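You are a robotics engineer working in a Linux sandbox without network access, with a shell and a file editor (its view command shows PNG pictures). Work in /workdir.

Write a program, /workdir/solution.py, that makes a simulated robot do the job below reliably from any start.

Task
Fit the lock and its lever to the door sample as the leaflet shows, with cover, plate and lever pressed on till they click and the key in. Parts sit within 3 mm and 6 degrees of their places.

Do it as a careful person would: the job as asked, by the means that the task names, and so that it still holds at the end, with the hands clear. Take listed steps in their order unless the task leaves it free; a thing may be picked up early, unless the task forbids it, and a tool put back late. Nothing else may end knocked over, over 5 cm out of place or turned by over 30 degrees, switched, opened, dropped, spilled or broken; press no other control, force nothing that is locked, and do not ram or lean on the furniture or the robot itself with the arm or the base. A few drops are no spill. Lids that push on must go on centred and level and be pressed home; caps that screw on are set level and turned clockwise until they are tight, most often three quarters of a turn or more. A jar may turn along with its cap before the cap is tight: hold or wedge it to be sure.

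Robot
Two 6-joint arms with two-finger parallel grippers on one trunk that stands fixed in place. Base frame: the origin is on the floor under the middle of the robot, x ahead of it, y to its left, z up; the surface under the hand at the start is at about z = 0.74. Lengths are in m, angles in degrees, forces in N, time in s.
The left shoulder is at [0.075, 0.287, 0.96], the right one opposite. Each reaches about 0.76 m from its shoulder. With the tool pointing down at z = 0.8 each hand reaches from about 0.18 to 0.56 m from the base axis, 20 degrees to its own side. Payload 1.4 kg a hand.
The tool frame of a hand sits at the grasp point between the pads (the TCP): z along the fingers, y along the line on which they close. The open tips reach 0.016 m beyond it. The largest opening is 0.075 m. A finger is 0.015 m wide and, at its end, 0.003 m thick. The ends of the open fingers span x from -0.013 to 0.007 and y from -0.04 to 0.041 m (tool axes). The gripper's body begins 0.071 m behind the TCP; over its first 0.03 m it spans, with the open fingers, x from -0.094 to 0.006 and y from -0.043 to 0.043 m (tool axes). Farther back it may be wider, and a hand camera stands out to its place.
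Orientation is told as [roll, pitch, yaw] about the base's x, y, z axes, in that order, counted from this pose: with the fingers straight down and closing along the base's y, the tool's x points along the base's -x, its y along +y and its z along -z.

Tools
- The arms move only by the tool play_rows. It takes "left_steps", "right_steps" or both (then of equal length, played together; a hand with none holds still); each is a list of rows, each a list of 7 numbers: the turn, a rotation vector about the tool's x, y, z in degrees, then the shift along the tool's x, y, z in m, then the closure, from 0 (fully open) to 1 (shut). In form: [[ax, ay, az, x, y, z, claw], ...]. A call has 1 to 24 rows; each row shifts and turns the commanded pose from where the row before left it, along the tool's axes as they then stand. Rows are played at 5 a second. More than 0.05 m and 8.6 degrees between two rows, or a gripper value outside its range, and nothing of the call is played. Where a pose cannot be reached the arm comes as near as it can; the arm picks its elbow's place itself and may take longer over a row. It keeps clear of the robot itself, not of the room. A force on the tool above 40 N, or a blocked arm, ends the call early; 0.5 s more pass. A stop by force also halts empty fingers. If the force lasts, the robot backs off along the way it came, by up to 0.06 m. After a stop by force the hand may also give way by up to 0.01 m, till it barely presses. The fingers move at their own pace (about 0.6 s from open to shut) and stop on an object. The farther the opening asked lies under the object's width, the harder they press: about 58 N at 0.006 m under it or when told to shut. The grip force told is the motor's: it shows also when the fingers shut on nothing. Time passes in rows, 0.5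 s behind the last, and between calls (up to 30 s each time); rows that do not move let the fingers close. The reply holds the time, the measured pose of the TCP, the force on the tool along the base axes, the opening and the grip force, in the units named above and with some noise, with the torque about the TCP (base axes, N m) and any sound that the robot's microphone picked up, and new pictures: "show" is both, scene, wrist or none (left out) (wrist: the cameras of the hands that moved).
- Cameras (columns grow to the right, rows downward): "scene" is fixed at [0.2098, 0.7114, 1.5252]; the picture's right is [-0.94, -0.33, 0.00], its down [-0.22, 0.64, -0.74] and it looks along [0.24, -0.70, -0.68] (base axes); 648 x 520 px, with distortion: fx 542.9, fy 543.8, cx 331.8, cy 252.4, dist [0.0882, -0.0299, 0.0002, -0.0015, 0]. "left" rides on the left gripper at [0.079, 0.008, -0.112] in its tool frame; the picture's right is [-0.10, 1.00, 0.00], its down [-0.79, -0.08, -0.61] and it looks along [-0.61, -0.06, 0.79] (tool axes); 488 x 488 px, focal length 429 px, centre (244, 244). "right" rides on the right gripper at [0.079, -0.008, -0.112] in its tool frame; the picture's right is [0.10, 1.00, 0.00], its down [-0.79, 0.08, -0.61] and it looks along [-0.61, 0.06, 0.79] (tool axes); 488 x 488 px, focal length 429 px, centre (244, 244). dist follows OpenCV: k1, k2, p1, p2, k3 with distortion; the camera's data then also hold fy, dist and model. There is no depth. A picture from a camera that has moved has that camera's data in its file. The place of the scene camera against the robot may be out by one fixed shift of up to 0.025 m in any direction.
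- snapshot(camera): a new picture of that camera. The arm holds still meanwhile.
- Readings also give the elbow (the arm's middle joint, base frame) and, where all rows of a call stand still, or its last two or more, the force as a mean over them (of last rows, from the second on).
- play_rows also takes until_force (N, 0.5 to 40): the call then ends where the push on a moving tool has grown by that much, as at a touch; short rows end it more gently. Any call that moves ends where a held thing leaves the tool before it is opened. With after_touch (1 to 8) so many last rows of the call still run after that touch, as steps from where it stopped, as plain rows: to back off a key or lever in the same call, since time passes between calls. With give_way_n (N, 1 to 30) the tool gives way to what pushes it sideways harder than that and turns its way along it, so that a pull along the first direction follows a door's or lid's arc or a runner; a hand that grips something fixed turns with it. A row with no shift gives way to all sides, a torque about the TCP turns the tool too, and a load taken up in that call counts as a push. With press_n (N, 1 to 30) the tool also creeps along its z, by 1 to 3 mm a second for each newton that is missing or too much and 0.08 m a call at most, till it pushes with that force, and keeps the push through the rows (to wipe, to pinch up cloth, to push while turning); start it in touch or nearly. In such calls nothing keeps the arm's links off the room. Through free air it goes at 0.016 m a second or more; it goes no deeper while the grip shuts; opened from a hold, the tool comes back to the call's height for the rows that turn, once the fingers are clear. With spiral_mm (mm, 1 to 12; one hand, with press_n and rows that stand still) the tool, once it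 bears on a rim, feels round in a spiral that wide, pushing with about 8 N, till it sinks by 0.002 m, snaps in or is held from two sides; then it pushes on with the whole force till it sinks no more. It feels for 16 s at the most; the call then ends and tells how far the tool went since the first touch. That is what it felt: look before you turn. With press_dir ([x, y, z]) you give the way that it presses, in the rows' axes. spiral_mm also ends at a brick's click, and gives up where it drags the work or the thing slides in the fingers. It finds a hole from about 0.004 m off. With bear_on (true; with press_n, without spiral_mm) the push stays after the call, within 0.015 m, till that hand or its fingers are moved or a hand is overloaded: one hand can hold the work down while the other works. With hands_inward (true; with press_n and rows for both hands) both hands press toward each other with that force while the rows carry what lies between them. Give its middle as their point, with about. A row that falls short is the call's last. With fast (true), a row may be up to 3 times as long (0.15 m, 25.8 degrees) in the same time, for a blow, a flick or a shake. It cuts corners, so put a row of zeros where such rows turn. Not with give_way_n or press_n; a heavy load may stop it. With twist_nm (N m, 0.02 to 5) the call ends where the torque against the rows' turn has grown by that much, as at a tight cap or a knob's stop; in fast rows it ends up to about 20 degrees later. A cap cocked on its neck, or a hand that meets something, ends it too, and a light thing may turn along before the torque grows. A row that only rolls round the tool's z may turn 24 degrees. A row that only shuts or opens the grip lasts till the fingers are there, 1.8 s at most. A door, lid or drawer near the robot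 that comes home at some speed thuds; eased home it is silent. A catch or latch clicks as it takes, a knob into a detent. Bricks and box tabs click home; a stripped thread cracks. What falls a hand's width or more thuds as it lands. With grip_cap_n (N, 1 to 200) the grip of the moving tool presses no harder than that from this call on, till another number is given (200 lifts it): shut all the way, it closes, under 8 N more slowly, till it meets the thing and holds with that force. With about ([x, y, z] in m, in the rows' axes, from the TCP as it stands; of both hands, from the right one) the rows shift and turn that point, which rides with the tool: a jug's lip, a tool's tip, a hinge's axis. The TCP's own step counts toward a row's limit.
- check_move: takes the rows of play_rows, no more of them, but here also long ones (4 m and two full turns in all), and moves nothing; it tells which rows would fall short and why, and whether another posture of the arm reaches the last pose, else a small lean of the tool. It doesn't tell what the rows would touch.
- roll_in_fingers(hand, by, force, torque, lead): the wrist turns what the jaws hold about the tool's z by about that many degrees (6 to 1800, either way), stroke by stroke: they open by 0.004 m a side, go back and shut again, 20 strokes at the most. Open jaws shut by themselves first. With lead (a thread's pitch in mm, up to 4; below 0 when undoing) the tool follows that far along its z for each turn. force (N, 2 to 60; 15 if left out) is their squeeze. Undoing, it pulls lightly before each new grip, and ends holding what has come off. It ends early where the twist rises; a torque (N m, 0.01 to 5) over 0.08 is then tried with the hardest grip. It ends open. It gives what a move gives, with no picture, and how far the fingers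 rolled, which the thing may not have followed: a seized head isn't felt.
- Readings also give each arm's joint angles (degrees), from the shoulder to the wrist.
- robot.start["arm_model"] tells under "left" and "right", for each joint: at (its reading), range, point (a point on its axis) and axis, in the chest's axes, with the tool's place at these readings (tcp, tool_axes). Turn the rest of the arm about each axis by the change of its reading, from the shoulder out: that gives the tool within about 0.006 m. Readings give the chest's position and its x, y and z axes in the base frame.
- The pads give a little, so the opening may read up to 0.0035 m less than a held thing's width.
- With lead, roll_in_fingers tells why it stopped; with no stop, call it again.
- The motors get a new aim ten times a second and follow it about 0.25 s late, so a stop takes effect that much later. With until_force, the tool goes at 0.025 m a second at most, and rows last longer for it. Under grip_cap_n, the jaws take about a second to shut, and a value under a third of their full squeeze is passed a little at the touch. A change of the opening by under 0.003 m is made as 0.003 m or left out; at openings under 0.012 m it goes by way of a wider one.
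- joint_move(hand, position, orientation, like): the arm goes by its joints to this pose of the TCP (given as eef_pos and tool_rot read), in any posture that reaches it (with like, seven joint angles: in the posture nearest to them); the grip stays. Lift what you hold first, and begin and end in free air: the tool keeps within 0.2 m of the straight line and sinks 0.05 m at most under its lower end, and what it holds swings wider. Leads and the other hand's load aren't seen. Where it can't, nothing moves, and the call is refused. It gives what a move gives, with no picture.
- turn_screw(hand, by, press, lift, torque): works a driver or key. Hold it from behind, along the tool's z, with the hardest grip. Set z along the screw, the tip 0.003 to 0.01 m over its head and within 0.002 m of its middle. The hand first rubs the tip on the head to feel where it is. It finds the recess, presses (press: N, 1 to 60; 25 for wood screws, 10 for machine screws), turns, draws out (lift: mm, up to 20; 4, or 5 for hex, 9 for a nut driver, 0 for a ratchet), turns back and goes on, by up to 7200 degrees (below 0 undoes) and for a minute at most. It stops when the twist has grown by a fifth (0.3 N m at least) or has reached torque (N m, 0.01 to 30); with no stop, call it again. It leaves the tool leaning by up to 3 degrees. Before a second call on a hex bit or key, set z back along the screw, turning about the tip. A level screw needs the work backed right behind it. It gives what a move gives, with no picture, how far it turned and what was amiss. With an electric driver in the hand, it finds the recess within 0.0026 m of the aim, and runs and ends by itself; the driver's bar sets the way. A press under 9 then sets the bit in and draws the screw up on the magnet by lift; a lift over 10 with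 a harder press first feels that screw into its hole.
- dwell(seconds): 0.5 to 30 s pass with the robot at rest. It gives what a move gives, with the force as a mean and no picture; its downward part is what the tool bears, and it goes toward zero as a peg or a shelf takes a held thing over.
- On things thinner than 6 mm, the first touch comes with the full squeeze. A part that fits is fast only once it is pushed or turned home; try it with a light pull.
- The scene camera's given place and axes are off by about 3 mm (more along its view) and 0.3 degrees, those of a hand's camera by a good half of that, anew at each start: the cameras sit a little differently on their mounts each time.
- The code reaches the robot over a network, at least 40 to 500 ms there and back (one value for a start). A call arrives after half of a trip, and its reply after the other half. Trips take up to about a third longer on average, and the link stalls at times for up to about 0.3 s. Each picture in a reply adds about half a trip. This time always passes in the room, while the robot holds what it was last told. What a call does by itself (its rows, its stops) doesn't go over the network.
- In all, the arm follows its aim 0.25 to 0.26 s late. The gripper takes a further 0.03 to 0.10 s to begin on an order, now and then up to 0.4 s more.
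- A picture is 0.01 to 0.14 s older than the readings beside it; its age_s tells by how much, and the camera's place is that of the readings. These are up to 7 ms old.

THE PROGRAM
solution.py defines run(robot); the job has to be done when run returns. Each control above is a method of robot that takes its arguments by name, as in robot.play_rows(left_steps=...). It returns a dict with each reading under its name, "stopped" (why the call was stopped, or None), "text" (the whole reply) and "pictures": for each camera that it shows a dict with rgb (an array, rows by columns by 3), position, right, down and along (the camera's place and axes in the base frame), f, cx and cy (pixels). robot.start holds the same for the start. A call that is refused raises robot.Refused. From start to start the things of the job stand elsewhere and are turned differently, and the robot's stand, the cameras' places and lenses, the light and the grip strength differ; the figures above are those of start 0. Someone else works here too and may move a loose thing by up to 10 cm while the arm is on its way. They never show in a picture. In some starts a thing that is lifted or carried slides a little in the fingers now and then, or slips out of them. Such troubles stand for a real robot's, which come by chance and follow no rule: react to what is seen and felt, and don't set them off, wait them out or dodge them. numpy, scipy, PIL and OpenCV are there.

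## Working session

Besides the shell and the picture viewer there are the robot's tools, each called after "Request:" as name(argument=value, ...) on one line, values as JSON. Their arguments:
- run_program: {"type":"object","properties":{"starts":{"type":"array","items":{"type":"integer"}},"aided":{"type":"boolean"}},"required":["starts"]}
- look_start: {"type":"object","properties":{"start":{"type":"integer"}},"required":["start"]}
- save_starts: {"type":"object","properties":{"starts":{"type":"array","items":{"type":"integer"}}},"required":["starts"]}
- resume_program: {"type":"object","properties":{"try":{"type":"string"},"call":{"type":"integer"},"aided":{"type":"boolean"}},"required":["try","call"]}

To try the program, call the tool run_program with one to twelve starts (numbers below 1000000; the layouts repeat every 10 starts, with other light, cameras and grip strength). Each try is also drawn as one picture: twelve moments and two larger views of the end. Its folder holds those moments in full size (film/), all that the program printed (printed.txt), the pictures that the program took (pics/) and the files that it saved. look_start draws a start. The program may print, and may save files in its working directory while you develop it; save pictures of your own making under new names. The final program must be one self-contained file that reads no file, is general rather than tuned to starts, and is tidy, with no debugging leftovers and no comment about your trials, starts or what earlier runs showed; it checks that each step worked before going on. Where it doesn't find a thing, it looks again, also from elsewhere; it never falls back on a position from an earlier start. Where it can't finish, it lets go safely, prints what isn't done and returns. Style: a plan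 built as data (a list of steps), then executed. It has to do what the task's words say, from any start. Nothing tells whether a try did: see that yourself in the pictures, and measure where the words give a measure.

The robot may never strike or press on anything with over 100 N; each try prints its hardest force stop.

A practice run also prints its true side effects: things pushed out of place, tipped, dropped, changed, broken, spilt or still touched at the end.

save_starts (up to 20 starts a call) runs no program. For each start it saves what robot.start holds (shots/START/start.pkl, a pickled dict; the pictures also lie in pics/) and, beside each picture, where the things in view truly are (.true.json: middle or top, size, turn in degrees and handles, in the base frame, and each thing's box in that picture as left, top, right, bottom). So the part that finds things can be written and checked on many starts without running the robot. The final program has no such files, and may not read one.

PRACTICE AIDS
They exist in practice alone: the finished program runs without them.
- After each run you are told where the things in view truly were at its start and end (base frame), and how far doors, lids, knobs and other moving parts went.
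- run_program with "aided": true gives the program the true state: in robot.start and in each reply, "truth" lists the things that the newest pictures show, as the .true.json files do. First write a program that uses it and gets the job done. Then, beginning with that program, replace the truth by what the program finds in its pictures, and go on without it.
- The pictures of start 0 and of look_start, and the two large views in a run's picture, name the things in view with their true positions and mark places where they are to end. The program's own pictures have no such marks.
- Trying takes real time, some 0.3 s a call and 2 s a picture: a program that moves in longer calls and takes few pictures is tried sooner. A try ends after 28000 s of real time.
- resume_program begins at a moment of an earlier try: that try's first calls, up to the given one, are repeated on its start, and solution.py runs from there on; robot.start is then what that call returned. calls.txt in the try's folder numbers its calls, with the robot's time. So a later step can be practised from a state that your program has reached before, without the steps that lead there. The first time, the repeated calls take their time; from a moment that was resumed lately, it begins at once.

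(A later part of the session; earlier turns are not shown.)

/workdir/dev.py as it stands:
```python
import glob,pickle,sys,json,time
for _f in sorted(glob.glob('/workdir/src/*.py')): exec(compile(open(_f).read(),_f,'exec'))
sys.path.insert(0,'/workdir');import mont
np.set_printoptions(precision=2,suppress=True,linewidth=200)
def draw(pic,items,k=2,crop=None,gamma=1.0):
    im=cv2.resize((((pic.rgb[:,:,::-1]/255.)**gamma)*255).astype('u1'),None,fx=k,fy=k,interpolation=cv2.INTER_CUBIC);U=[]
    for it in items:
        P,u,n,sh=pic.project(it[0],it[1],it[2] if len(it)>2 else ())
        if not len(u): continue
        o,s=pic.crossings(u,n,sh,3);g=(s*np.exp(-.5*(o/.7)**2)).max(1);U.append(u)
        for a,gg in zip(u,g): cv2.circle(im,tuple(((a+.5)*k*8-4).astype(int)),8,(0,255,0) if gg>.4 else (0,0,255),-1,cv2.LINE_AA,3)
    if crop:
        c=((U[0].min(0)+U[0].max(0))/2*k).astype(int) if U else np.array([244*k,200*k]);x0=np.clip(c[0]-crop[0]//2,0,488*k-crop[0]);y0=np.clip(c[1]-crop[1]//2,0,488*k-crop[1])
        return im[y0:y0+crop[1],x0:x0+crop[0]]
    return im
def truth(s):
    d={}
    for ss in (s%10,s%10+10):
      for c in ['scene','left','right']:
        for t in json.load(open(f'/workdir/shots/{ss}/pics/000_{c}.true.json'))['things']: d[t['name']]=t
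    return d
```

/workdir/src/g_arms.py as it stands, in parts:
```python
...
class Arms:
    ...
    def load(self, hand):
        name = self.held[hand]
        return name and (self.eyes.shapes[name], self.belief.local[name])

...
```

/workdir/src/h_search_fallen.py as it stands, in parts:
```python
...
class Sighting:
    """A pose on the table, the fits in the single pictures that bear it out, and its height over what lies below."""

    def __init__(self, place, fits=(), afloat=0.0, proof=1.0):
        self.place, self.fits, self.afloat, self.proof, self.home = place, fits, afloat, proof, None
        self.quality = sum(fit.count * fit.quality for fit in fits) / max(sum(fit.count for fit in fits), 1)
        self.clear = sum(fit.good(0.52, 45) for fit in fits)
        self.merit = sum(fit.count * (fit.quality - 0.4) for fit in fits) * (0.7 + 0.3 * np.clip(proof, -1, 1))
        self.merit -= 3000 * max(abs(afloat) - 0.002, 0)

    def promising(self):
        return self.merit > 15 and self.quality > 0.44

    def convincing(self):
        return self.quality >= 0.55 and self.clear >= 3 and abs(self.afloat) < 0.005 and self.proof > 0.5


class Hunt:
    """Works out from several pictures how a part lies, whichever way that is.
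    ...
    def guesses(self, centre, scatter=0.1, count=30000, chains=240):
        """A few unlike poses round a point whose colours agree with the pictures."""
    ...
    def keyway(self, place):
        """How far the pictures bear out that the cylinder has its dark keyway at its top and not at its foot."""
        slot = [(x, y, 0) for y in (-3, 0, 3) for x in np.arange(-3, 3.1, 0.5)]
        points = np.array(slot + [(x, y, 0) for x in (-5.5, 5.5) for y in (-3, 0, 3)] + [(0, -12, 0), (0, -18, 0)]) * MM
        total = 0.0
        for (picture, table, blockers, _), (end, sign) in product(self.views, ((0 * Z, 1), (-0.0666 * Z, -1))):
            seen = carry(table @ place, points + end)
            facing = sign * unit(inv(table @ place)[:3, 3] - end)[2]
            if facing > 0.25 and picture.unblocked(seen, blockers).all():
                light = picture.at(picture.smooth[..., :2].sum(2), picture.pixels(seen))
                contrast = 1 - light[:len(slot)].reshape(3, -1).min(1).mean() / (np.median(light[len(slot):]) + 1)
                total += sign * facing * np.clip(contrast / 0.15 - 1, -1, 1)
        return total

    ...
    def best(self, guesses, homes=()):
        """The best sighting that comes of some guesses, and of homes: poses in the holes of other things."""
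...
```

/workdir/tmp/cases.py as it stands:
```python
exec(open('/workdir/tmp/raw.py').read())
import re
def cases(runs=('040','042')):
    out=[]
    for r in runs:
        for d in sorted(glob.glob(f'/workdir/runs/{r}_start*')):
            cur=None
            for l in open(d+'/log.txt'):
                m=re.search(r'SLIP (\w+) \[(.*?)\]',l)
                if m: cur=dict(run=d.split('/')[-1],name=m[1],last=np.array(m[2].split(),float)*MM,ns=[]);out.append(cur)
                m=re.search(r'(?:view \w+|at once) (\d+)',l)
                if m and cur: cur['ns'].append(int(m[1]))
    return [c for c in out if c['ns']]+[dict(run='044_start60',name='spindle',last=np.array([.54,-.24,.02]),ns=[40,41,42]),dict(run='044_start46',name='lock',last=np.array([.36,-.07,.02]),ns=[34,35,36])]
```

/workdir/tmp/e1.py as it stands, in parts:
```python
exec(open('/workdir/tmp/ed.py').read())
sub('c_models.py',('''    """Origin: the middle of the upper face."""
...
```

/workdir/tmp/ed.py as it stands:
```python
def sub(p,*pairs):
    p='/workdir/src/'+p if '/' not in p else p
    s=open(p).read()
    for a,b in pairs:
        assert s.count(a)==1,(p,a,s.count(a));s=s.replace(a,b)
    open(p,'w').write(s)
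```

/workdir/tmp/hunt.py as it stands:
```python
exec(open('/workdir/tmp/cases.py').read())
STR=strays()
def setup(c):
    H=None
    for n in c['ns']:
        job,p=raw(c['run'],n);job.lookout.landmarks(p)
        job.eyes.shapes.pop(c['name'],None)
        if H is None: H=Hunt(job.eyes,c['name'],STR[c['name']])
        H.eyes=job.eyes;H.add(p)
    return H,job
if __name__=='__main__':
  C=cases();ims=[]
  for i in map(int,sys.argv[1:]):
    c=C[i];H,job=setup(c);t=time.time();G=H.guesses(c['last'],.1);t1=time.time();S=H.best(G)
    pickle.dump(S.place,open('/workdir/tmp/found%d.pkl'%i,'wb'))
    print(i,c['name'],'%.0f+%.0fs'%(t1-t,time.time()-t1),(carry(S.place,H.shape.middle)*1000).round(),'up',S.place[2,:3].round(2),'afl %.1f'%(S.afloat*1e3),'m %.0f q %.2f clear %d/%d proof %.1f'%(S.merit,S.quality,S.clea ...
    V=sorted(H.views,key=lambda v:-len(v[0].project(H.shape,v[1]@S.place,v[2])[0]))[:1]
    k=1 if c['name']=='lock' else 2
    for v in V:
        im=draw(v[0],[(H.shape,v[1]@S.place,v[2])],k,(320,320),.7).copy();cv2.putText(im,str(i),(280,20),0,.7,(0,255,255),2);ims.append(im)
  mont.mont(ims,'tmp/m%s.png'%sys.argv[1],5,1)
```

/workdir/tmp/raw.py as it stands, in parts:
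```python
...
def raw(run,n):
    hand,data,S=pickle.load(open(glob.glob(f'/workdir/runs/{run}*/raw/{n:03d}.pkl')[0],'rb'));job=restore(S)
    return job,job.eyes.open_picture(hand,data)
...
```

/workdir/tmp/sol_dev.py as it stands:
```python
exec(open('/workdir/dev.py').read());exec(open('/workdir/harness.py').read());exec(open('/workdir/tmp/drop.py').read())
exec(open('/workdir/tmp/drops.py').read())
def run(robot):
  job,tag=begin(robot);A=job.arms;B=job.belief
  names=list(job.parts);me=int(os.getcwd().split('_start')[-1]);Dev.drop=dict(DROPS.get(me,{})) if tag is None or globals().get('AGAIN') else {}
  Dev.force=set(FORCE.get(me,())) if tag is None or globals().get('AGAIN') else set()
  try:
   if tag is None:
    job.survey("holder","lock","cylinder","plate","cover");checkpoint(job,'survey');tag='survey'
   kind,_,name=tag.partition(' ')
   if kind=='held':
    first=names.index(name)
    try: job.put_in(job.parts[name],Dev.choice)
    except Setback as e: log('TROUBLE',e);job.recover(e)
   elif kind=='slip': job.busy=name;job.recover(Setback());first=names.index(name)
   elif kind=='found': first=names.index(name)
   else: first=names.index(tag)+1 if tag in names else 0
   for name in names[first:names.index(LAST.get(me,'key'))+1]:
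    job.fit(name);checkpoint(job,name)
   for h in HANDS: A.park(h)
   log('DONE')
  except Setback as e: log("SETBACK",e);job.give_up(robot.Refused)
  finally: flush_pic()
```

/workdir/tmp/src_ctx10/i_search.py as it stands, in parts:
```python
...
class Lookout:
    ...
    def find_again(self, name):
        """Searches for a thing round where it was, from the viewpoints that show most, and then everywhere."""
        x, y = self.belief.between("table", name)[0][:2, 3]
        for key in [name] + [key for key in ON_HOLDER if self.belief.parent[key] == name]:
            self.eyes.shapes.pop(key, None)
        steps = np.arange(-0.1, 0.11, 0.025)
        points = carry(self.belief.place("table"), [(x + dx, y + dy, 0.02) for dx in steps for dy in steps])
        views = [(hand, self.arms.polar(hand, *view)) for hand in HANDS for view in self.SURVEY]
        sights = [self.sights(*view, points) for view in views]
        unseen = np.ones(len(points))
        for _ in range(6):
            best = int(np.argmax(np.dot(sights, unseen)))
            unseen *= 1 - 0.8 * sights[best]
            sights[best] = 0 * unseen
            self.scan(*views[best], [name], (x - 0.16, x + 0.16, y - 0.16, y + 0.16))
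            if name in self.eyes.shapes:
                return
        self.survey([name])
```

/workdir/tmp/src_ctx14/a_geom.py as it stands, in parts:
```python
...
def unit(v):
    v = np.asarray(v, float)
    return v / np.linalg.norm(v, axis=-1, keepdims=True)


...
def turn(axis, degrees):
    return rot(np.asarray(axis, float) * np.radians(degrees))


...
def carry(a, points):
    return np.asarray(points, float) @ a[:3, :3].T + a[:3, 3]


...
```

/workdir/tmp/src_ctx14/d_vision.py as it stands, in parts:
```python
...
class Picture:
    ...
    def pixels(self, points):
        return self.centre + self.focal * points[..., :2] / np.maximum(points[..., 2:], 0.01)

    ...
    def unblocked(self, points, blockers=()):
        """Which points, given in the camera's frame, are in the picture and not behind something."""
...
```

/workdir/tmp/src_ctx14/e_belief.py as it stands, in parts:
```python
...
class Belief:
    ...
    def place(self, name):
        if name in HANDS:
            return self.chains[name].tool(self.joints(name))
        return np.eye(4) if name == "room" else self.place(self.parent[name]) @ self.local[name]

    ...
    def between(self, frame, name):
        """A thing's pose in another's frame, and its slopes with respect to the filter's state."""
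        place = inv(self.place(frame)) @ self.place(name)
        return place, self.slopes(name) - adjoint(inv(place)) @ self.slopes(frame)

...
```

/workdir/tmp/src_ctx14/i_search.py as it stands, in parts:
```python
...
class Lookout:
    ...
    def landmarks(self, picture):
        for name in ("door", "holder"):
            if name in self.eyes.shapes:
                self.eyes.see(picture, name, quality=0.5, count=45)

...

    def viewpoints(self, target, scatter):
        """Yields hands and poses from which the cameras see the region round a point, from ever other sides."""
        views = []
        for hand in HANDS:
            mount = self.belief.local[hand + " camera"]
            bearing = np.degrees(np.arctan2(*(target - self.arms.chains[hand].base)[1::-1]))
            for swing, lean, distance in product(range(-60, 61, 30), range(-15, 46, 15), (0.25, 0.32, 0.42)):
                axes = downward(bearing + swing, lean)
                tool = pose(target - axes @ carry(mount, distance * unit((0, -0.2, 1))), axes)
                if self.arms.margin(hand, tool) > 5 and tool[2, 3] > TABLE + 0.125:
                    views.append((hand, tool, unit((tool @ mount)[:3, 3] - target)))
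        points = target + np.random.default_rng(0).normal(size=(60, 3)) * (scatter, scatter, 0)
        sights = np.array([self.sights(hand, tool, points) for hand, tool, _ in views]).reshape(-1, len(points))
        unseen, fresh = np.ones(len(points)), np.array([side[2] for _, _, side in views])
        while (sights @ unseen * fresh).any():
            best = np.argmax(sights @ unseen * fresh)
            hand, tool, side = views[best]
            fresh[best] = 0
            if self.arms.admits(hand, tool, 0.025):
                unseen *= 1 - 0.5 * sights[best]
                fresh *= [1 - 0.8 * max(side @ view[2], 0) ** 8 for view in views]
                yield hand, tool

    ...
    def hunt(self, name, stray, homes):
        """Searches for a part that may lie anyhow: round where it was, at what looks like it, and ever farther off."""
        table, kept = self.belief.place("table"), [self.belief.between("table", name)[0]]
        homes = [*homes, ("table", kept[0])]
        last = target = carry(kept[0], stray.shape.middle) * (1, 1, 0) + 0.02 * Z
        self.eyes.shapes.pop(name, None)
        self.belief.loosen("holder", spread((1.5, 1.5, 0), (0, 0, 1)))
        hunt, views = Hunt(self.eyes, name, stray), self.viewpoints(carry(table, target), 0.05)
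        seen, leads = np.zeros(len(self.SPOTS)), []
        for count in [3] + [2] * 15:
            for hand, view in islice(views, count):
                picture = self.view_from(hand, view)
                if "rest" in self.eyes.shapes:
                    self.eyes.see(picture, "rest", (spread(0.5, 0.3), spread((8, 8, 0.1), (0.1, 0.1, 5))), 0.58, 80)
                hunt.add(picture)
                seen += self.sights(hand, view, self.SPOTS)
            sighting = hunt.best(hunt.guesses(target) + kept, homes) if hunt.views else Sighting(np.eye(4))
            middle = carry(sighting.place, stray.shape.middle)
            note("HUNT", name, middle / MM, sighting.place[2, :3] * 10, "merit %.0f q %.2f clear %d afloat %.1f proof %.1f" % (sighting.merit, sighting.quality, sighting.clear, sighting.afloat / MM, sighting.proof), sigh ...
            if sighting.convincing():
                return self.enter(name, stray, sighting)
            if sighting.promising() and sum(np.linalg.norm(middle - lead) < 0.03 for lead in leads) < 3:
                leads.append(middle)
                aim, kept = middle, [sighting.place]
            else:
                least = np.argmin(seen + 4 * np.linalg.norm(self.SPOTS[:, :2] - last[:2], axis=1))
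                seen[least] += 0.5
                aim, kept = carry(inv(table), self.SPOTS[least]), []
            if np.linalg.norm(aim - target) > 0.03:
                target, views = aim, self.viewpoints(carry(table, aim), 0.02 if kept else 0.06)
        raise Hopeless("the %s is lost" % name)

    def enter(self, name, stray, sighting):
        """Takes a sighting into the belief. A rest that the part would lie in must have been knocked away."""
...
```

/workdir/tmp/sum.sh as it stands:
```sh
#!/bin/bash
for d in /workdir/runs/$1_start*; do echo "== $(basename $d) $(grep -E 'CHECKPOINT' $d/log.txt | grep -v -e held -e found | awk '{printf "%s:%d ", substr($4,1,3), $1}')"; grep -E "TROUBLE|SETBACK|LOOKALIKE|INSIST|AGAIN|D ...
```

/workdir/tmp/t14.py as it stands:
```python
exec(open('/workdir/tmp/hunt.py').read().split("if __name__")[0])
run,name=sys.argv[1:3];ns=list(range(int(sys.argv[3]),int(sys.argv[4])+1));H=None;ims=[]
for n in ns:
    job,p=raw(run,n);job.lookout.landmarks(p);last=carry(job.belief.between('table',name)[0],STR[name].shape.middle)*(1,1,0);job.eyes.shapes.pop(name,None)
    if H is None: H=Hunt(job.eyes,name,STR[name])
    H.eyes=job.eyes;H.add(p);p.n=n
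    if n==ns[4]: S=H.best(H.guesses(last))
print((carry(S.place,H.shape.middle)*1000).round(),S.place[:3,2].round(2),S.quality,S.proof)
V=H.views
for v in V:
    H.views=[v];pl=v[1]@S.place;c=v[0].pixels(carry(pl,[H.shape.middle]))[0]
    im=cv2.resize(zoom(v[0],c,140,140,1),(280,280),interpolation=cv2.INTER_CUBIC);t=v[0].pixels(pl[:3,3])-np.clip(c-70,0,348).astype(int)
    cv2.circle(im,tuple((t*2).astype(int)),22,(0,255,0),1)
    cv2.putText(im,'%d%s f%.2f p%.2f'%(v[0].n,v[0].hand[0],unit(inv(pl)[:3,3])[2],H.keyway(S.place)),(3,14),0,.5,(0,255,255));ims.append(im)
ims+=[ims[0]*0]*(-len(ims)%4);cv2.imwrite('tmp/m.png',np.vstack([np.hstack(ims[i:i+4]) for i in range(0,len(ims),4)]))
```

```bash
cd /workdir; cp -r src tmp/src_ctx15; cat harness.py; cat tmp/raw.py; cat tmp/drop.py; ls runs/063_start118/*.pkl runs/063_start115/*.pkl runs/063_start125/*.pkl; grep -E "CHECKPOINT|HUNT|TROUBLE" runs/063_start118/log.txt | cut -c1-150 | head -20
```

```text
# development harness: logging, annotated pictures, checkpoints
import os
np.set_printoptions(precision=2,suppress=True,linewidth=250)
class Dev: job=None;calls=0;last=None;n=0;items=[];t=0
def flush_pic():
    if Dev.last is not None:
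        os.makedirs('dbg',exist_ok=True);cv2.imwrite('dbg/%03d.jpg'%Dev.last.n,draw(Dev.last,Dev.items,2,None,0.75),[1,88]);Dev.last=None
def log(*a):
    with open('log.txt','a') as f: print('%5.1f'%Dev.t,*a,file=f)
def note(*w):
    if isinstance(w[0],Picture):
        p,name,fit,s=w;E=Dev.job.eyes
        if Dev.last is not p: flush_pic();Dev.last=p;Dev.items=[]
        if fit.count:
            Dev.items.append((E.shapes.get(name) or E.kinds[name].shape,fit.place,E.blockers(p,name)))
            d=six_of(inv(E.belief.between(p.camera,name)[0])@fit.place)*np.r_[[1e3]*3,[57.3]*3] if s>=0 else ''
            log('  pic',p.n,p.hand[0],name,fit,'s%.0f'%s,np.round(d,1) if s>=0 else 'NEW')
    else: log(*[np.round(x*np.r_[[1e3]*3,[57.3]*3],1) if isinstance(x,np.ndarray) and x.shape==(6,) else np.round(x,1) if isinstance(x,np.ndarray) else x for x in w])
class Spy:
    def __init__(s,robot): s.r=robot;s.start=robot.start;s.Refused=robot.Refused
    def __getattr__(s,k):
        def call(**kw):
            r=getattr(s.r,k)(**kw);Dev.calls+=1;Dev.t=r.get('time_s',Dev.t)
            extra=[l for l in r['text'].split('\n') if not l.startswith(('stops so far','time_s','left_','right_','chest','left joints','right joints'))]
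            opts={a:b for a,b in kw.items() if not a.endswith('_steps') and a not in('camera','press_dir')}
            if k!='snapshot' and (extra or opts or r['stopped']):
                h='left' if 'left_steps' in kw or kw.get('hand')=='left' else 'right'
                log('CALL',Dev.calls,k,opts,'F',r.get(h+'_force'),' | '.join(extra)[:400])
            if k=='snapshot':
                Dev.n+=1;os.makedirs('raw',exist_ok=True)
            return r
        return call
_open=Eyes.open_picture
def _op(self,hand,data):
    p=_open(self,hand,data);p.n=Dev.n
    if Dev.last is not None: flush_pic()
    Dev.last=p;Dev.items=[]
    pickle.dump((hand,data,state(Dev.job)),open('raw/%03d.pkl'%p.n,'wb'))
    return p
Eyes.open_picture=_op
def state(job):
    b=dict(job.belief.__dict__);b.pop('chains')
    plain=lambda o:{k:v for k,v in o.__dict__.items() if k not in('eyes','arms','lookout','belief','parts','robot','chains','kinds','shapes','reply','planner','strays')}
    return dict(b=b,shapes={k:(v.__dict__) for k,v in job.eyes.shapes.items()} if False else list(job.eyes.shapes),e=plain(job.eyes),a=plain(job.arms),l=plain(job.lookout),j=dict(plain(job),grips={h:g.__dict__ for h,g in job.grips.items()}),start=Dev.start,calls=Dev.calls,n=Dev.n)
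def restore(S,robot=None):
    class R: start=S['start']
    job=Fitter(R);job.belief.__dict__.update(S['b']);job.eyes.__dict__.update(S['e']);job.arms.__dict__.update(S['a']);job.lookout.__dict__.update(S['l']);job.__dict__.update(S['j'])
    if isinstance(job.busy,tuple): job.busy=job.busy[1]
    job.grips={h:(lambda g:(g.__dict__.update(d),g)[1])(Grip.__new__(Grip)) for h,d in job.grips.items()}
    if 'platform' not in S['shapes']: job.belief.put('platform','room',np.eye(4),spread(0,0));job.arms.aim={h:job.belief.q[h].copy() for h in HANDS}
    for k in [k for k in S['shapes'] if k!='platform2']: job.eyes.shapes[k]=job.eyes.kinds[k].shape if k in job.eyes.kinds else globals()[k+'_shape']()
    for k in job.eyes.shapes:
        if k in job.parts and (job.belief.parent[k] not in('table','holder') or k in job.lookout.strayed): job.eyes.shapes[k]=job.eyes.shapes[k].unshaded()
    Dev.start=S['start'];Dev.job=job
    if robot: job.arms.robot=robot;job.arms.absorb(robot.start);Dev.calls=S['calls'];Dev.n=S['n']
    return job
def mark(tag,choice=None): checkpoint(Dev.job,tag,choice)
def checkpoint(job,tag,choice=None):
    job.arms.absorb(job.arms.robot.dwell(seconds=0.5));S=state(job);S['tag']=tag;S['choice']=choice and (choice.hand,[i for i,g in enumerate(job.parts[tag[5:]].grips) if g is choice.grip][0],choice.goal)
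    pickle.dump(S,open('ck_%d.pkl'%Dev.calls,'wb'));log('CHECKPOINT',Dev.calls,tag)
def begin(robot):
    spy=Spy(robot)
    if robot.start['time_s']>0:
        me=os.getcwd().split('_start')[-1];f=[l for l in open('/workdir/resume.txt').read().split() if '_start'+me+'/' in l][-1];S=pickle.load(open('/workdir/runs/'+f,'rb'));job=restore(S,spy);c=S.get('choice');Dev.choice=c and Choice(0,c[0],job.parts[S['tag'][5:]].grips[c[1]],c[2]);return job,S['tag']
    Dev.start={k:v for k,v in robot.start.items() if k!='pictures'};Dev.start['pictures']={h:{k:v for k,v in robot.start['pictures'][h].items() if k!='rgb'} for h in HANDS}
    Dev.job=Fitter(spy);return Dev.job,None
exec(open('/workdir/dev.py').read());exec(open('/workdir/harness.py').read())
Eyes.open_picture=_open
def note(*w): pass
def raw(run,n):
    hand,data,S=pickle.load(open(glob.glob(f'/workdir/runs/{run}*/raw/{n:03d}.pkl')[0],'rb'));job=restore(S)
    return job,job.eyes.open_picture(hand,data)
def zoom(pic,c,w,h,k,gamma=.8):
    im=((pic.rgb[:,:,::-1]/255.)**gamma*255).astype('u1');x0=int(np.clip(c[0]-w//2,0,488-w));y0=int(np.clip(c[1]-h//2,0,488-h))
    return cv2.resize(im[y0:y0+h,x0:x0+w],None,fx=k,fy=k,interpolation=cv2.INTER_CUBIC)
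# dev hook: lets go of a held part at a given row of its next travel
Dev.drop={}
_follow=Arms.follow
def follow(A,hand,path,*a,**k):
    name=A.held[hand]
    if name in Dev.drop and len(path)>8 and sys._getframe(1).f_code.co_name=='travel':
        row=min(Dev.drop.pop(name),len(path)-3);send=A.robot.play_rows;aims=[]
        class R:
            def __getattr__(s,k): return getattr(robot,k)
            def play_rows(s,**kw):
                rows=[list(r) for r in kw[hand+'_steps']]
                for r in rows[row-1:]: r[6]=max(0,1-(A.width[hand]+.03)/.075)
                r=send(**{hand+'_steps':rows});r['stopped']='the thing left the tool';log('DROP',name,row);return r
        robot=A.robot;A.robot=R()
        try: return _follow(A,hand,path[:row+1],*a,**k)
        finally: A.robot=robot
    return _follow(A,hand,path,*a,**k)
Arms.follow=follow
Dev.force=set()
_put=Fitter.put_in
def put_in(job,part,choice):
    if part.name in Dev.force: Dev.force.discard(part.name);raise Setback('forced lay-down')
    return _put(job,part,choice)
Fitter.put_in=put_in
Dev.nodrag=0
_relay=Planner.relay
def relay(P,part,firsts,may_return=True):
    if Dev.nodrag and not any(P.arms.held.values()) and may_return: Dev.nodrag-=1;return None
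    return _relay(P,part,firsts,may_return)
Planner.relay=relay
runs/063_start115/ck_16.pkl
runs/063_start118/ck_22.pkl
runs/063_start125/ck_107.pkl
runs/063_start125/ck_120.pkl
runs/063_start125/ck_139.pkl
runs/063_start125/ck_152.pkl
runs/063_start125/ck_16.pkl
runs/063_start125/ck_207.pkl
runs/063_start125/ck_222.pkl
runs/063_start125/ck_241.pkl
runs/063_start125/ck_256.pkl
runs/063_start125/ck_282.pkl
runs/063_start125/ck_29.pkl
runs/063_start125/ck_299.pkl
runs/063_start125/ck_318.pkl
runs/063_start125/ck_332.pkl
runs/063_start125/ck_363.pkl
runs/063_start125/ck_54.pkl
runs/063_start125/ck_77.pkl
runs/063_start125/ck_89.pkl
 79.9 CHECKPOINT 22 survey
108.4 TROUBLE the cylinder slipped out of the fingers
140.9 HUNT cylinder [281.  -67.8   7.3] [9.9 1.6 0.1] merit 111 q 0.73 clear 3 afloat -0.2 proof 0.0 None
162.9 HUNT cylinder [281.4 -67.9   6.9] [ 9.9  1.5 -0.1] merit 165 q 0.69 clear 4 afloat -0.7 proof 0.0 None
203.1 HUNT cylinder [280.2 -67.4   6.7] [-9.9  1.3  0. ] merit 239 q 0.70 clear 6 afloat -0.9 proof 0.4 None
231.7 HUNT cylinder [281.6 -67.9   7.1] [ 9.9  1.3 -0.2] merit 266 q 0.70 clear 6 afloat -0.8 proof 0.4 None
265.2 HUNT cylinder [281.6 -68.    7.1] [ 9.9  1.3 -0.2] merit 238 q 0.70 clear 6 afloat -0.8 proof 0.1 None
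295.3 HUNT cylinder [281.6 -68.    7. ] [ 9.9  1.3 -0.1] merit 264 q 0.70 clear 6 afloat -0.9 proof 0.4 None
317.7 HUNT cylinder [303.5 -33.7  24.5] [-0.1  8.7  4.9] merit -77 q 0.19 clear 0 afloat -6.0 proof -1.4 None
337.8 HUNT cylinder [ 322.4 -108.5   35.3] [-2.2  5.  -8.4] merit -82 q 0.17 clear 0 afloat -1.8 proof -0.4 None
352.6 HUNT cylinder [531.1  85.8  78.4] [-7.2  2.6 -6.4] merit -6 q 0.36 clear 0 afloat -2.4 proof 0.0 None
374.3 HUNT cylinder [306.6 -91.   32.7] [ 5.5  1.5 -8.2] merit -20 q 0.24 clear 0 afloat 0.1 proof -0.1 None
403.6 HUNT cylinder [315.4 -75.6  16. ] [-7.6  6.4  0.5] merit -15 q 0.22 clear 0 afloat 1.9 proof 0.0 None
427.6 HUNT cylinder [ 331.3 -564.9   35.9] [-3.  -2.4 -9.2] merit 0 q 0.00 clear 0 afloat 0.0 proof 1.0 None
441.7 HUNT cylinder [ 302.6 -581.2   34.5] [-4.1  0.  -9.1] merit 0 q 0.00 clear 0 afloat 0.0 proof 1.0 None
463.9 HUNT cylinder [254.8 -84.2  31. ] [6.6 1.1 7.5] merit 7 q 0.59 clear 1 afloat 1.9 proof 0.0 None
488.8 HUNT cylinder [261.7 -41.6  10.4] [ 9.8  1.6 -0.7] merit 11 q 0.56 clear 1 afloat 0.9 proof 0.3 None
514.3 HUNT cylinder [597.  225.5  38.2] [ 8.9 -4.4  0.9] merit 14 q 0.53 clear 1 afloat -5.3 proof 0.0 None
```

```bash
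cd /workdir; python - <<'E'
exec(open('tmp/ed.py').read())
sub('src/i_search.py',
('''    def viewpoints(self, target, scatter):
        """Yields hands and poses from which the cameras see the region round a point, from ever other sides."""''',
'''    def viewpoints(self, target, scatter, line=None):
        """Yields hands and poses from which the cameras see the region round a point, from above or along a line."""'''),
('''        unseen, fresh = np.ones(len(points)), np.array([side[2] for _, _, side in views])
''','''        unseen = np.ones(len(points))
        fresh = np.array([side[2] if line is None else (side @ line) ** 4 for _, _, side in views])
'''))
E
cat > tmp/t15.py <<'E'
exec(open('/workdir/tmp/raw.py').read())
job,p=raw('063_start118',22)
L=job.lookout
job.eyes.shapes.pop('cylinder',None)
T=job.belief.place('table')
for xy in ((.281,-.068),(.35,.25),(.45,-.3),(.62,.2)):
  for a in range(0,180,30):
    line=turn(Z,a)@X;t=carry(T,np.array([*xy,.007]));out=[]
    for h,tool in islice(L.viewpoints(t,0.02,line),4):
        e=(tool@job.belief.local[h+' camera'])[:3,3]-t
        out.append('%s f%.2f d%.2f'%(h[0],unit(e)@line,np.linalg.norm(e)))
    print(xy,a,out)
E
python tmp/t15.py; grep -n "raw\|pic 1[0-9] \|pic 2[0-9] " runs/063_start118/log.txt | head -5; grep -h "cylinder" runs/063_start118/printed.txt | head -3
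```

```text
(0.281, -0.068) 0 ['l f-0.44 d0.32', 'r f-0.62 d0.42', 'l f0.44 d0.42', 'l f0.36 d0.32']
(0.281, -0.068) 30 ['l f0.74 d0.42', 'r f-0.62 d0.42', 'l f0.59 d0.32', 'r f-0.54 d0.42']
(0.281, -0.068) 60 ['l f0.83 d0.42', 'r f-0.78 d0.42', 'l f0.74 d0.42', 'r f-0.62 d0.32']
(0.281, -0.068) 90 ['l f0.83 d0.42', 'r f-0.82 d0.42', 'r f-0.78 d0.42', 'l f0.66 d0.32']
(0.281, -0.068) 120 ['r f-0.82 d0.42', 'l f0.70 d0.42', 'r f-0.65 d0.32', 'l f0.66 d0.42']
(0.281, -0.068) 150 ['r f-0.63 d0.42', 'l f0.55 d0.42', 'r f-0.51 d0.32', 'r f0.41 d0.32']
(0.35, 0.25) 0 ['l f-0.64 d0.32', 'l f-0.64 d0.32', 'l f-0.48 d0.32', 'l f-0.46 d0.32']
(0.35, 0.25) 30 ['l f-0.64 d0.32', 'r f-0.68 d0.42', 'l f-0.64 d0.32', 'l f-0.48 d0.32']
(0.35, 0.25) 60 ['r f-0.83 d0.42', 'l f-0.64 d0.32', 'r f-0.68 d0.42', 'l f0.46 d0.32']
(0.35, 0.25) 90 ['r f-0.83 d0.42', 'l f0.64 d0.32', 'r f-0.76 d0.42', 'l f-0.48 d0.32']
(0.35, 0.25) 120 ['l f0.64 d0.32', 'r f-0.76 d0.42', 'l f0.64 d0.32', 'l f0.46 d0.32']
(0.35, 0.25) 150 ['l f0.64 d0.32', 'l f0.64 d0.32', 'r f-0.48 d0.42', 'l f0.48 d0.32']
(0.45, -0.3) 0 []
(0.45, -0.3) 30 []
(0.45, -0.3) 60 []
(0.45, -0.3) 90 []
(0.45, -0.3) 120 []
(0.45, -0.3) 150 []
(0.62, 0.2) 0 ['l f-0.81 d0.42', 'l f-0.80 d0.42', 'l f-0.64 d0.32', 'l f-0.61 d0.42']
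(0.62, 0.2) 30 ['l f-0.81 d0.42', 'l f-0.64 d0.32', 'r f-0.80 d0.42', 'l f-0.61 d0.42']
(0.62, 0.2) 60 ['r f-0.80 d0.42', 'l f-0.61 d0.42', 'l f-0.47 d0.32', 'l f-0.47 d0.42']
(0.62, 0.2) 90 ['l f0.57 d0.42', 'r f-0.59 d0.42', 'l f0.46 d0.32', 'l f0.46 d0.42']
(0.62, 0.2) 120 ['l f0.80 d0.42', 'l f0.64 d0.32', 'l f0.57 d0.42', 'l f0.46 d0.32']
(0.62, 0.2) 150 ['l f0.80 d0.42', 'l f0.81 d0.42', 'l f0.64 d0.32', 'l f0.57 d0.42']
22: 91.6   pic 10 r door 0.90/240/0.93 s2 [ 0.2  1.7  1.9  0.1 -0.2  0.1]
23: 91.6   pic 10 r holder 0.77/43 s2 [ 0.  -0.6  0.1 -0.2  0.1 -0.1]
24: 91.6   pic 10 r cylinder 0.61/129 s2 [ 0.2 -0.1 -0.4  0.1  0.2  0. ]
25: 91.6   pic 10 r cylinder 0.67/131 s-1 NEW
26: 95.5   pic 11 r door 0.90/147/0.92 s1 [ 0.1  0.5  1.1 -0.  -0.1 -0. ]
```

```bash
cd /workdir; python - <<'E'
exec(open('tmp/ed.py').read())
sub('src/i_search.py',
('product(range(-60, 61, 30), range(-15, 46, 15), (0.25, 0.32, 0.42))','product(range(-90, 91, 30), range(-15, 46, 15), (0.25, 0.32, 0.42))'),
('''        seen, leads = np.zeros(len(self.SPOTS)), []
''','''        seen, leads, line = np.zeros(len(self.SPOTS)), [], None
'''),
('''            if sighting.convincing():
                return self.enter(name, stray, sighting)
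            if sighting.promising() and sum(np.linalg.norm(middle - lead) < 0.03 for lead in leads) < 3:
''','''            repeats = sum(np.linalg.norm(middle - lead) < 0.03 for lead in leads)
            if sighting.fitting() and sighting.proof > 0.5 - 0.15 * repeats:
                return self.enter(name, stray, sighting)
            if sighting.promising() and repeats < 3 + 2 * sighting.fitting():
'''),
('''            if np.linalg.norm(aim - target) > 0.03:
                target, views = aim, self.viewpoints(carry(table, aim), 0.02 if kept else 0.06)
''','''            if np.linalg.norm(aim - target) > 0.03 or sighting.fitting() and line is None:
                line = (table @ sighting.place)[:3, 2] if sighting.fitting() else None
                target, views = aim, self.viewpoints(carry(table, aim), 0.02 if kept else 0.06, line)
'''))
sub('src/h_search_fallen.py',
('''    def convincing(self):
        return self.quality >= 0.55 and self.clear >= 3 and abs(self.afloat) < 0.005 and self.proof > 0.5
''','''    def fitting(self):
        return self.quality >= 0.55 and self.clear >= 3 and abs(self.afloat) < 0.005
'''),
('''    """A pose on the table, the fits in the single pictures that bear it out, and its height over what lies below."""
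''','''    """A pose on the table, the fits in the single pictures that bear it out, and its height over what lies below.

    Its `proof` tells how sure it is that the part does not lie the other way round.
    """
'''))
E
grep -n "convincing" src/*.py tmp/hunt.py | cut -c1-140; cat tmp/drops.py; echo 063_start118/ck_22.pkl >> resume.txt; cat > tmp/drops.py <<'E'
DROPS={};FORCE={};LAST={118:'cylinder'}
E
cp tmp/sol_dev.py solution.py
```

```text
src/f_eyes.py:122:    def convincing(self, name, fit, lenience=0.0):
src/i_search.py:49:        if not fits or not self.eyes.convincing("door", fits[0]):
src/i_search.py:63:        fits = [fit for fit in self.eyes.candidates(picture, name, area) if self.eyes.convincing(name, fit, self.LENIENCE
src/i_search.py:69:        fits = [fit for fit in fits if self.eyes.convincing(name, fit, lenience)]
tmp/hunt.py:16:    print(i,c['name'],'%.0f+%.0fs'%(t1-t,time.time()-t1),(carry(S.place,H.shape.middle)*1000).round(),'up',S.place[2,:3].roun
DROPS={};FORCE={};LAST={}
```

Request:
resume_program(try="063_start118", call=22)

```text
start 118: the program ran to its end; ended at 361 s after 133 calls; force stops 0; side effects: none; picture: runs/064_start118/film.png
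truly, at the start (base frame, m): mortise lock middle [0.615, 0.307, 0.771], turned -64.0 degrees; lock cylinder middle [0.403, -0.002, 0.774], turned -40.0 degrees; square spindle middle [0.405, -0.216, 0.791], turned -98.0 degrees; handle rose middle [0.473, -0.24, 0.769], turned -98.0 degrees; door key middle [0.387, -0.35, 0.772], turned -98.0 degrees; keyhole plate middle [0.403, 0.068, 0.744], turned -110.0 degrees; door lever middle [0.503, -0.366, 0.798], turned -98.0 degrees; fittings holder middle [0.435, -0.296, 0.768], turned -98.0 degrees
truly, at the end (base frame, m): mortise lock middle [0.559, -0.005, 0.786], turned -90.0 degrees; lock cylinder middle [0.58, -0.055, 0.786], turned -89.0 degrees; square spindle middle [0.405, -0.216, 0.791], turned -98.0 degrees; handle rose middle [0.473, -0.24, 0.769], turned -98.0 degrees; door key middle [0.387, -0.35, 0.772], turned -98.0 degrees; rose cover middle [0.47, 0.435, 0.745], turned 52.0 degrees; keyhole plate middle [0.403, 0.068, 0.744], turned -110.0 degrees; door lever middle [0.503, -0.366, 0.798], turned -98.0 degrees; fittings holder middle [0.435, -0.296, 0.768], turned -98.0 degrees; drain grate middle [0.481, 0.535, 0.76], turned -90.0 degrees; grate rest middle [0.481, 0.535, 0.749], turned -90.0 degrees
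```

```bash
cd /workdir; bash tmp/sum.sh 064; grep -E "HUNT|TROUBLE| pic .* (door|holder)" runs/064_start118/log.txt | awk '{print $1,$2,$3,$4}' | uniq | head -24 | tr '\n' ';'
```

```text
== 064_start118 loc:242 cyl:355 
109.9 TROUBLE the cylinder slipped out of the fingers
133.6 HUNT cylinder [ 271.1 -120.9 7.1] [-9.9 1.2 -0. ] merit 100 q 0.67 clear 3 afloat -0.4 proof 0.0 None
164.6 HUNT cylinder [ 272.5 -120. 7.4] [9.9 1.4 0. ] merit 271 q 0.70 clear 5 afloat 0.1 proof 1.0 None
360.7 DONE
90.4 pic 10 r;93.9 pic 11 r;98.8 pic 12 r;106.2 pic 13 r;109.9 TROUBLE the cylinder;127.3 pic 15 r;133.6 pic 16 r;133.6 HUNT cylinder [;151.2 pic 17 l;164.6 pic 18 r;164.6 HUNT cylinder [;184.0 pic 19 l;205.9 pic 23 l;208.6 pic 24 l;228.6 pic 25 l;240.5 pic 26 l;261.0 pic 27 l;285.7 pic 31 l;327.2 pic 36 r;329.7 pic 37 r;331.5 pic 38 r;353.2 pic 39 r;
```

```bash
cd /workdir; sed -i 's/if n==ns\[4\]/if n==ns[min(4,len(ns)-1)]/' tmp/t14.py; python tmp/t14.py 064_start118 cylinder 14 18; cp tmp/m.png tmp/ma.png; python tmp/t14.py 063_start118 cylinder 14 25; python -c "
import cv2,numpy as np
a=cv2.imread('tmp/ma.png');b=cv2.imread('tmp/m.png');cv2.imwrite('tmp/m.png',cv2.resize(np.vstack([a,b]),None,fx=.75,fy=.75,interpolation=cv2.INTER_AREA))"
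```

```text
[ 273. -120.    7.] [-0.84 -0.55  0.  ] 0.6976850737135112 0.9961672601567955
[281. -68.   7.] [-0.92  0.39 -0.01] 0.6911354861211733 0.0
```

View /workdir/tmp/m.png

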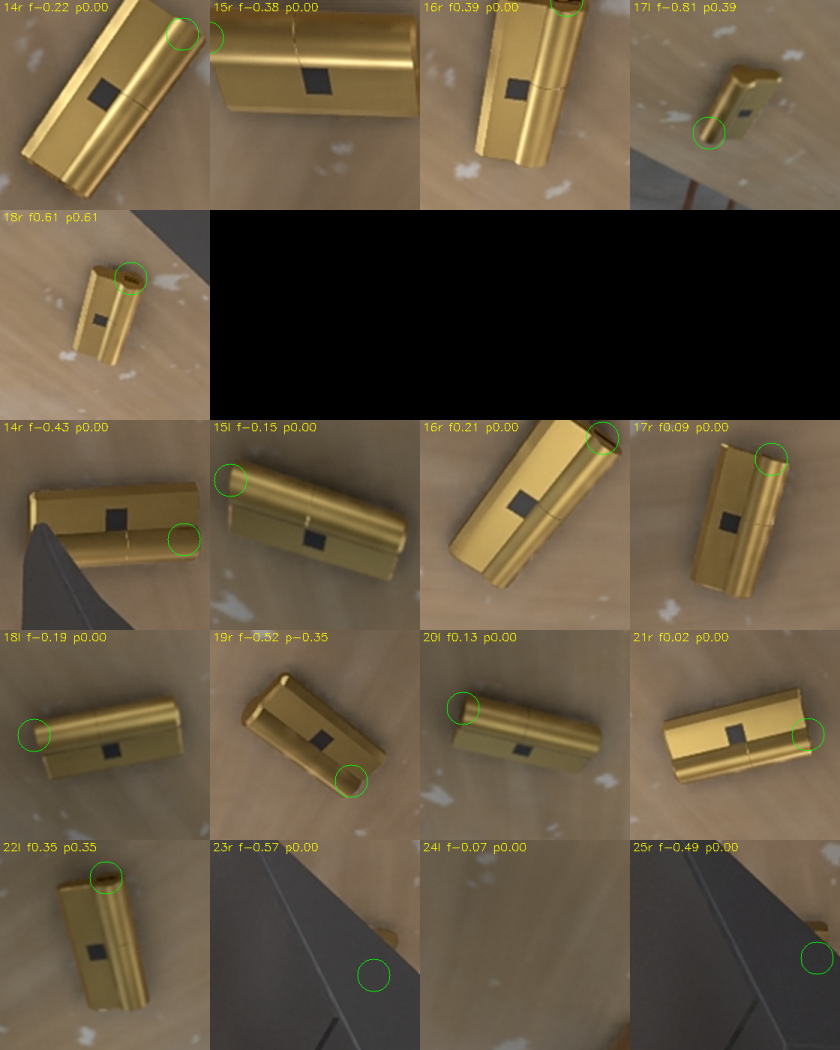

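```bash
cd /workdir; cat tmp/hunt.py | cut -c1-260; grep -n cylinder tmp/cases.py | cut -c1-300; grep -l "HUNT cylinder" runs/*/log.txt
```

```text
exec(open('/workdir/tmp/cases.py').read())
STR=strays()
def setup(c):
    H=None
    for n in c['ns']:
        job,p=raw(c['run'],n);job.lookout.landmarks(p)
        job.eyes.shapes.pop(c['name'],None)
        if H is None: H=Hunt(job.eyes,c['name'],STR[c['name']])
        H.eyes=job.eyes;H.add(p)
    return H,job
if __name__=='__main__':
  C=cases();ims=[]
  for i in map(int,sys.argv[1:]):
    c=C[i];H,job=setup(c);t=time.time();G=H.guesses(c['last'],.1);t1=time.time();S=H.best(G)
    pickle.dump(S.place,open('/workdir/tmp/found%d.pkl'%i,'wb'))
    print(i,c['name'],'%.0f+%.0fs'%(t1-t,time.time()-t1),(carry(S.place,H.shape.middle)*1000).round(),'up',S.place[2,:3].round(2),'afl %.1f'%(S.afloat*1e3),'m %.0f q %.2f clear %d/%d proof %.1f'%(S.merit,S.quality,S.clear,len(H.views),S.proof),S.convincing(),f
    V=sorted(H.views,key=lambda v:-len(v[0].project(H.shape,v[1]@S.place,v[2])[0]))[:1]
    k=1 if c['name']=='lock' else 2
    for v in V:
        im=draw(v[0],[(H.shape,v[1]@S.place,v[2])],k,(320,320),.7).copy();cv2.putText(im,str(i),(280,20),0,.7,(0,255,255),2);ims.append(im)
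  mont.mont(ims,'tmp/m%s.png'%sys.argv[1],5,1)
runs/044_start61/log.txt
runs/059_start103/log.txt
runs/059_start104/log.txt
runs/059_start109/log.txt
runs/059_start112/log.txt
runs/063_start118/log.txt
runs/063_start122/log.txt
runs/063_start125/log.txt
runs/064_start118/log.txt
```

```bash
cd /workdir; sed -i 's/S.convincing()/S.fitting()/' tmp/hunt.py; cat > tmp/t16.py <<'E'
exec(open('/workdir/tmp/hunt.py').read().split("if __name__")[0])
import re,pickle
def data(run):
    f=glob.glob('/workdir/runs/%s/log.txt'%run)[0];L=open(f).read().splitlines()
    t0=[float(l.split()[0]) for l in L if 'TROUBLE the cyl' in l][0];t1=[float(l.split()[0]) for l in L if 'HUNT cyl' in l][:6][-1]
    before=[int(l.split()[2]) for l in L if l.split()[1]=='pic' and float(l.split()[0])<=t0][-1]
    last=[int(l.split()[2]) for l in L if l.split()[1]=='pic' and float(l.split()[0])<=t1][-1]
    return list(range(before+1,last+1))[:11]
out=[]
for run in '044_start61 059_start103 059_start104 059_start109 063_start118 063_start122 063_start125 064_start118'.split():
    H=None;ns=data(run)
    if len(ns)<3: ns=list(range(ns[0] if ns else 0,(ns[0] if ns else 0)+3))
    try:
      for n in ns:
        job,p=raw(run,n);job.lookout.landmarks(p);last=carry(job.belief.between('table','cylinder')[0],STR['cylinder'].shape.middle)*(1,1,0);job.eyes.shapes.pop('cylinder',None)
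        if H is None: H=Hunt(job.eyes,'cylinder',STR['cylinder'])
        H.eyes=job.eyes;H.add(p);p.n=n
    except Exception as e: print(run,'ERR',repr(e)[:80]);continue
    S=H.best(H.guesses(last));print(run,ns,(carry(S.place,H.shape.middle)*1000).round(),S.place[2,2].round(2),'q%.2f p%.2f'%(S.quality,S.proof),flush=True)
    for (picture,table,blockers,_),(end,sign) in product(H.views,((0*Z,1),(-0.0666*Z,-1))):
        facing=sign*unit(inv(table@S.place)[:3,3]-end)[2]
        g=np.array([[(x,y,0) for x in np.arange(-8,8.1,.5)] for y in np.arange(-20,8.1,1)])*MM+end
        seen=carry(table@S.place,g.reshape(-1,3))
        if facing>.2 and picture.unblocked(seen[::37],blockers).all():
            out.append((run,picture.n,sign,facing,picture.at(picture.smooth[...,:2].sum(2),picture.pixels(seen)).reshape(g.shape[:2])))
pickle.dump(out,open('tmp/keyways.pkl','wb'))
E
python tmp/t16.py; cat > tmp/t17.py <<'E'
import pickle,numpy as np,cv2
D=pickle.load(open('tmp/keyways.pkl','rb'));ims=[]
for run,n,sign,f,g in D:
    X=lambda x:int((x+8)*2);Yi=lambda y:y+20
    rows=g[[Yi(-3),Yi(0),Yi(3)]];slot=rows[:,X(-3):X(3)+1].min(1).mean()
    old=1-slot/(np.median(np.r_[rows[:,X(-5.5)],rows[:,X(5.5)],g[Yi(-12),X(0)],g[Yi(-18),X(0)]])+1)
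    prof=rows.mean(0);k=X(-3)+prof[X(-3):X(3)+1].argmin()
    sides=min(prof[max(k-9,0):k].max(),prof[k+1:k+10].max(),g[Yi(-16):Yi(-9),X(0)].mean()*1.1)
    new=1-prof[k]/(sides+1)
    im=cv2.cvtColor(cv2.resize((g/g.max()*255).astype('u1'),(99,150),interpolation=cv2.INTER_CUBIC),8)
    for i,t in enumerate(('%s %d'%(run[-3:],n),'%+d f%.2f'%(sign,f),'%.2f %.2f'%(old,new))): cv2.putText(im,t,(2,12+13*i),0,.42,(0,0,255))
    ims.append(im)
ims+=[ims[0]*0]*(-len(ims)%10);cv2.imwrite('tmp/m.png',np.vstack([np.hstack(ims[i:i+10]) for i in range(0,len(ims),10)]))
E
python tmp/t17.py
```

```text
044_start61 [18, 19, 20, 21, 22] [ 340. -184.    7.] -0.01 q0.74 p1.13
059_start103 [22, 23, 24, 25, 26] [ 591. -248.    7.] 0.0 q0.76 p0.81
059_start104 [22, 23, 24] [ 629. -359.   33.] 1.0 q0.71 p1.73
059_start109 [24, 25, 26, 27, 28, 29, 30] [ 354. -270.    7.] -0.01 q0.74 p1.00
063_start118 [14, 15, 16, 17, 18, 19, 20, 21, 22, 23, 24] [282. -68.   7.] -0.02 q0.71 p0.36
063_start122 ERR IndexError('list index out of range')
063_start125 [18, 19, 20] [ 383. -400.   33.] 1.0 q0.74 p2.34
064_start118 [14, 15, 16, 17, 18] [ 273. -120.    7.] 0.0 q0.70 p1.00
```

View /workdir/tmp/m.png

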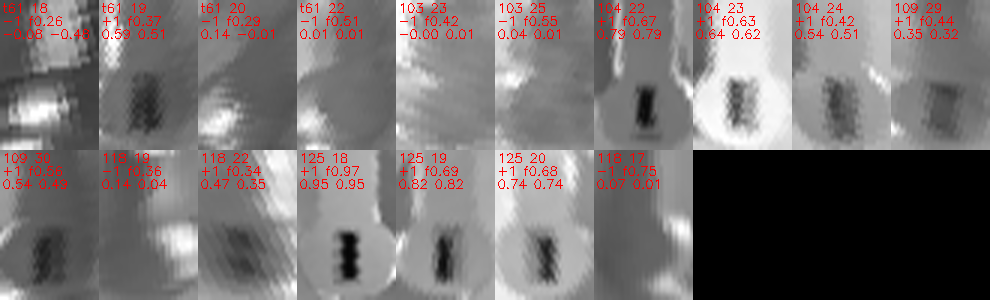

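```bash
cd /workdir; python - <<'E'
exec(open('tmp/ed.py').read())
sub('src/h_search_fallen.py',
('''        slot = [(x, y, 0) for y in (-3, 0, 3) for x in np.arange(-3, 3.1, 0.5)]
        points = np.array(slot + [(x, y, 0) for x in (-5.5, 5.5) for y in (-3, 0, 3)] + [(0, -12, 0), (0, -18, 0)]) * MM
''','''        rows = [(x, y, 0) for y in (-3, 0, 3) for x in np.arange(-7.5, 7.6, 0.5)]
        points = np.array(rows + [(0, -11, 0), (0, -15, 0)]) * MM
'''),
('''picture.unblocked(seen, blockers).all():''','''picture.unblocked(seen, blockers).mean() > 0.85:'''),
('''                contrast = 1 - light[:len(slot)].reshape(3, -1).min(1).mean() / (np.median(light[len(slot):]) + 1)
''','''                across, blade = light[:-2].reshape(3, -1).mean(0), light[-2:].mean()
                k = 9 + across[9:-9].argmin()
                contrast = 1 - across[k] / (min(across[k - 9:k].max(), across[k:k + 10].max(), 1.1 * blade) + 1)
'''))
E
grep -n "def unblocked" -A14 src/d_vision.py
awk '/CHECKPOINT 299/,/CHECKPOINT 332/' runs/063_start125/log.txt | grep -v -e " door " -e " holder " | cut -c1-130 | head -60
```

```text
51:    def unblocked(self, points, blockers=()):
52-        """Which points, given in the camera's frame, are in the picture and not behind something."""
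53-        pixels = self.pixels(points)
54-        free = (points[:, 2] > 0.03) & (pixels > 3).all(1) & (pixels < self.size - 4).all(1)
55-        for shape, place, grow in [*self.blockers, *blockers]:
56-            back = inv(place)
57-            free[free] = ~shape.hides(carry(back, points[free]), back[:3, 3], grow)
58-        return free
59-
60-    def open_pixels(self, blockers=()):
61-        """Which pixels look past the fingers and these shapes."""
62-        rows, columns = np.mgrid[0:self.size[1]:4, 0:self.size[0]:4] + 2.0
63-        rays = np.c_[(np.c_[columns.ravel(), rows.ravel()] - self.centre) / self.focal, np.ones(rows.size)]
64-        return self.unblocked(2 * rays, blockers).reshape(rows.shape).repeat(4, 0).repeat(4, 1)
65-
539.4 CHECKPOINT 299 held lever
546.0   pic 69 r lever 0.77/76 s10 [-2.2 -0.2  0.6 -0.2  1.1  1.2]
546.0   settle [-3.1 -1.9 -5.2] [-0.7  1.  -1.1]
547.8   settle [-2.7  1.9 -1.3] [-0.4 -0.4  0.2]
548.9   settle [ 0.   0.4 -0.5] [-0.  -0.1  0. ]
548.9   pic 70 r lever 0.77/77 s7 [-1.2 -0.1  0.3  0.   0.5 -0.1]
548.9   settle [-2.7  0.4 -3.4] [-0.   0.2 -0. ]
550.5   settle [-1.4  1.7  0. ] [-0.1  0.   0.1]
551.5   settle [1.4 0.5 1.1] [-0.   0.1 -0.2]
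551.5   pic 71 r lever 0.79/77 s2 [-1.  -0.   0.4 -0.1 -0.2 -0.1]
551.5   settle [ 0.3  1.2 -1. ] [-0.1  0.1 -0.5]
553.8   off [-1.1  1.  28.1] [ 0.   0.1 -0.1]
555.3   off [-2.1 -0.9 23.4] [-0.1  0.4  0.1]
557.5   off [-1.  -1.   9.3] [-0.1  0.2  0. ]
557.5   bear [-0.9 -1.   9.3]
560.5 CALL 313 play_rows {} F [-2.8, -0.9, 6.5] heard: snap
560.5   shove 12
566.1   pic 72 r lever 0.68/151 s5 [ 0.2  0.4  0.5 -0.1  0.4 -3.8]
566.1   off [0.  0.2 0.6] [-0.1  0.3 -3.7]
567.9 CALL 318 dwell {'seconds': 0.5} F [-0.7, 0.5, -0.5] 
567.9 CHECKPOINT 318 lever
567.9 TAKE key right 13.037714342797425 [ 5.7  0.  -8.2] 0.0249
575.0   pic 73 r key 0.84/114 s2 [ 1.4 -0.  -1.7 -0.3 -1.2  0.1]
578.4   pic 74 r key 0.81/98 s7 [ 1.3  0.1 -1.4  0.4 -1.8 -0.1]
581.8   settle [-5.8 -0.4 -4.4] [ 0.  -0.2  0.1]
583.1   settle [-0.3 -1.   0.3] [ 0.  -0.1  0.2]
583.1   pic 75 r key 0.81/117 s2 [-0.1 -0.2  0.1  0.3  0.  -0.2]
583.1   settle [ 0.1 -0.7  0.3] [ 0.1 -0.   0. ]
585.2 closed 24.099999999999998 24.9 [ 0.1 -0.   0.3  0.1 -0.   0. ]
588.9 excess -0.34470619930990176
588.9   pic 76 r key 0.74/110 s2 [ 1.8  0.1  0.9 -0.1  2.3  0.3]
588.9 in hand [ 2.  -0.1  0.6  0.1 -2.2  0.2] -0.04470619930990177
590.7 CALL 332 dwell {'seconds': 0.5} F [0.5, 0.1, -0.1] 
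590.7 CHECKPOINT 332 held key
```

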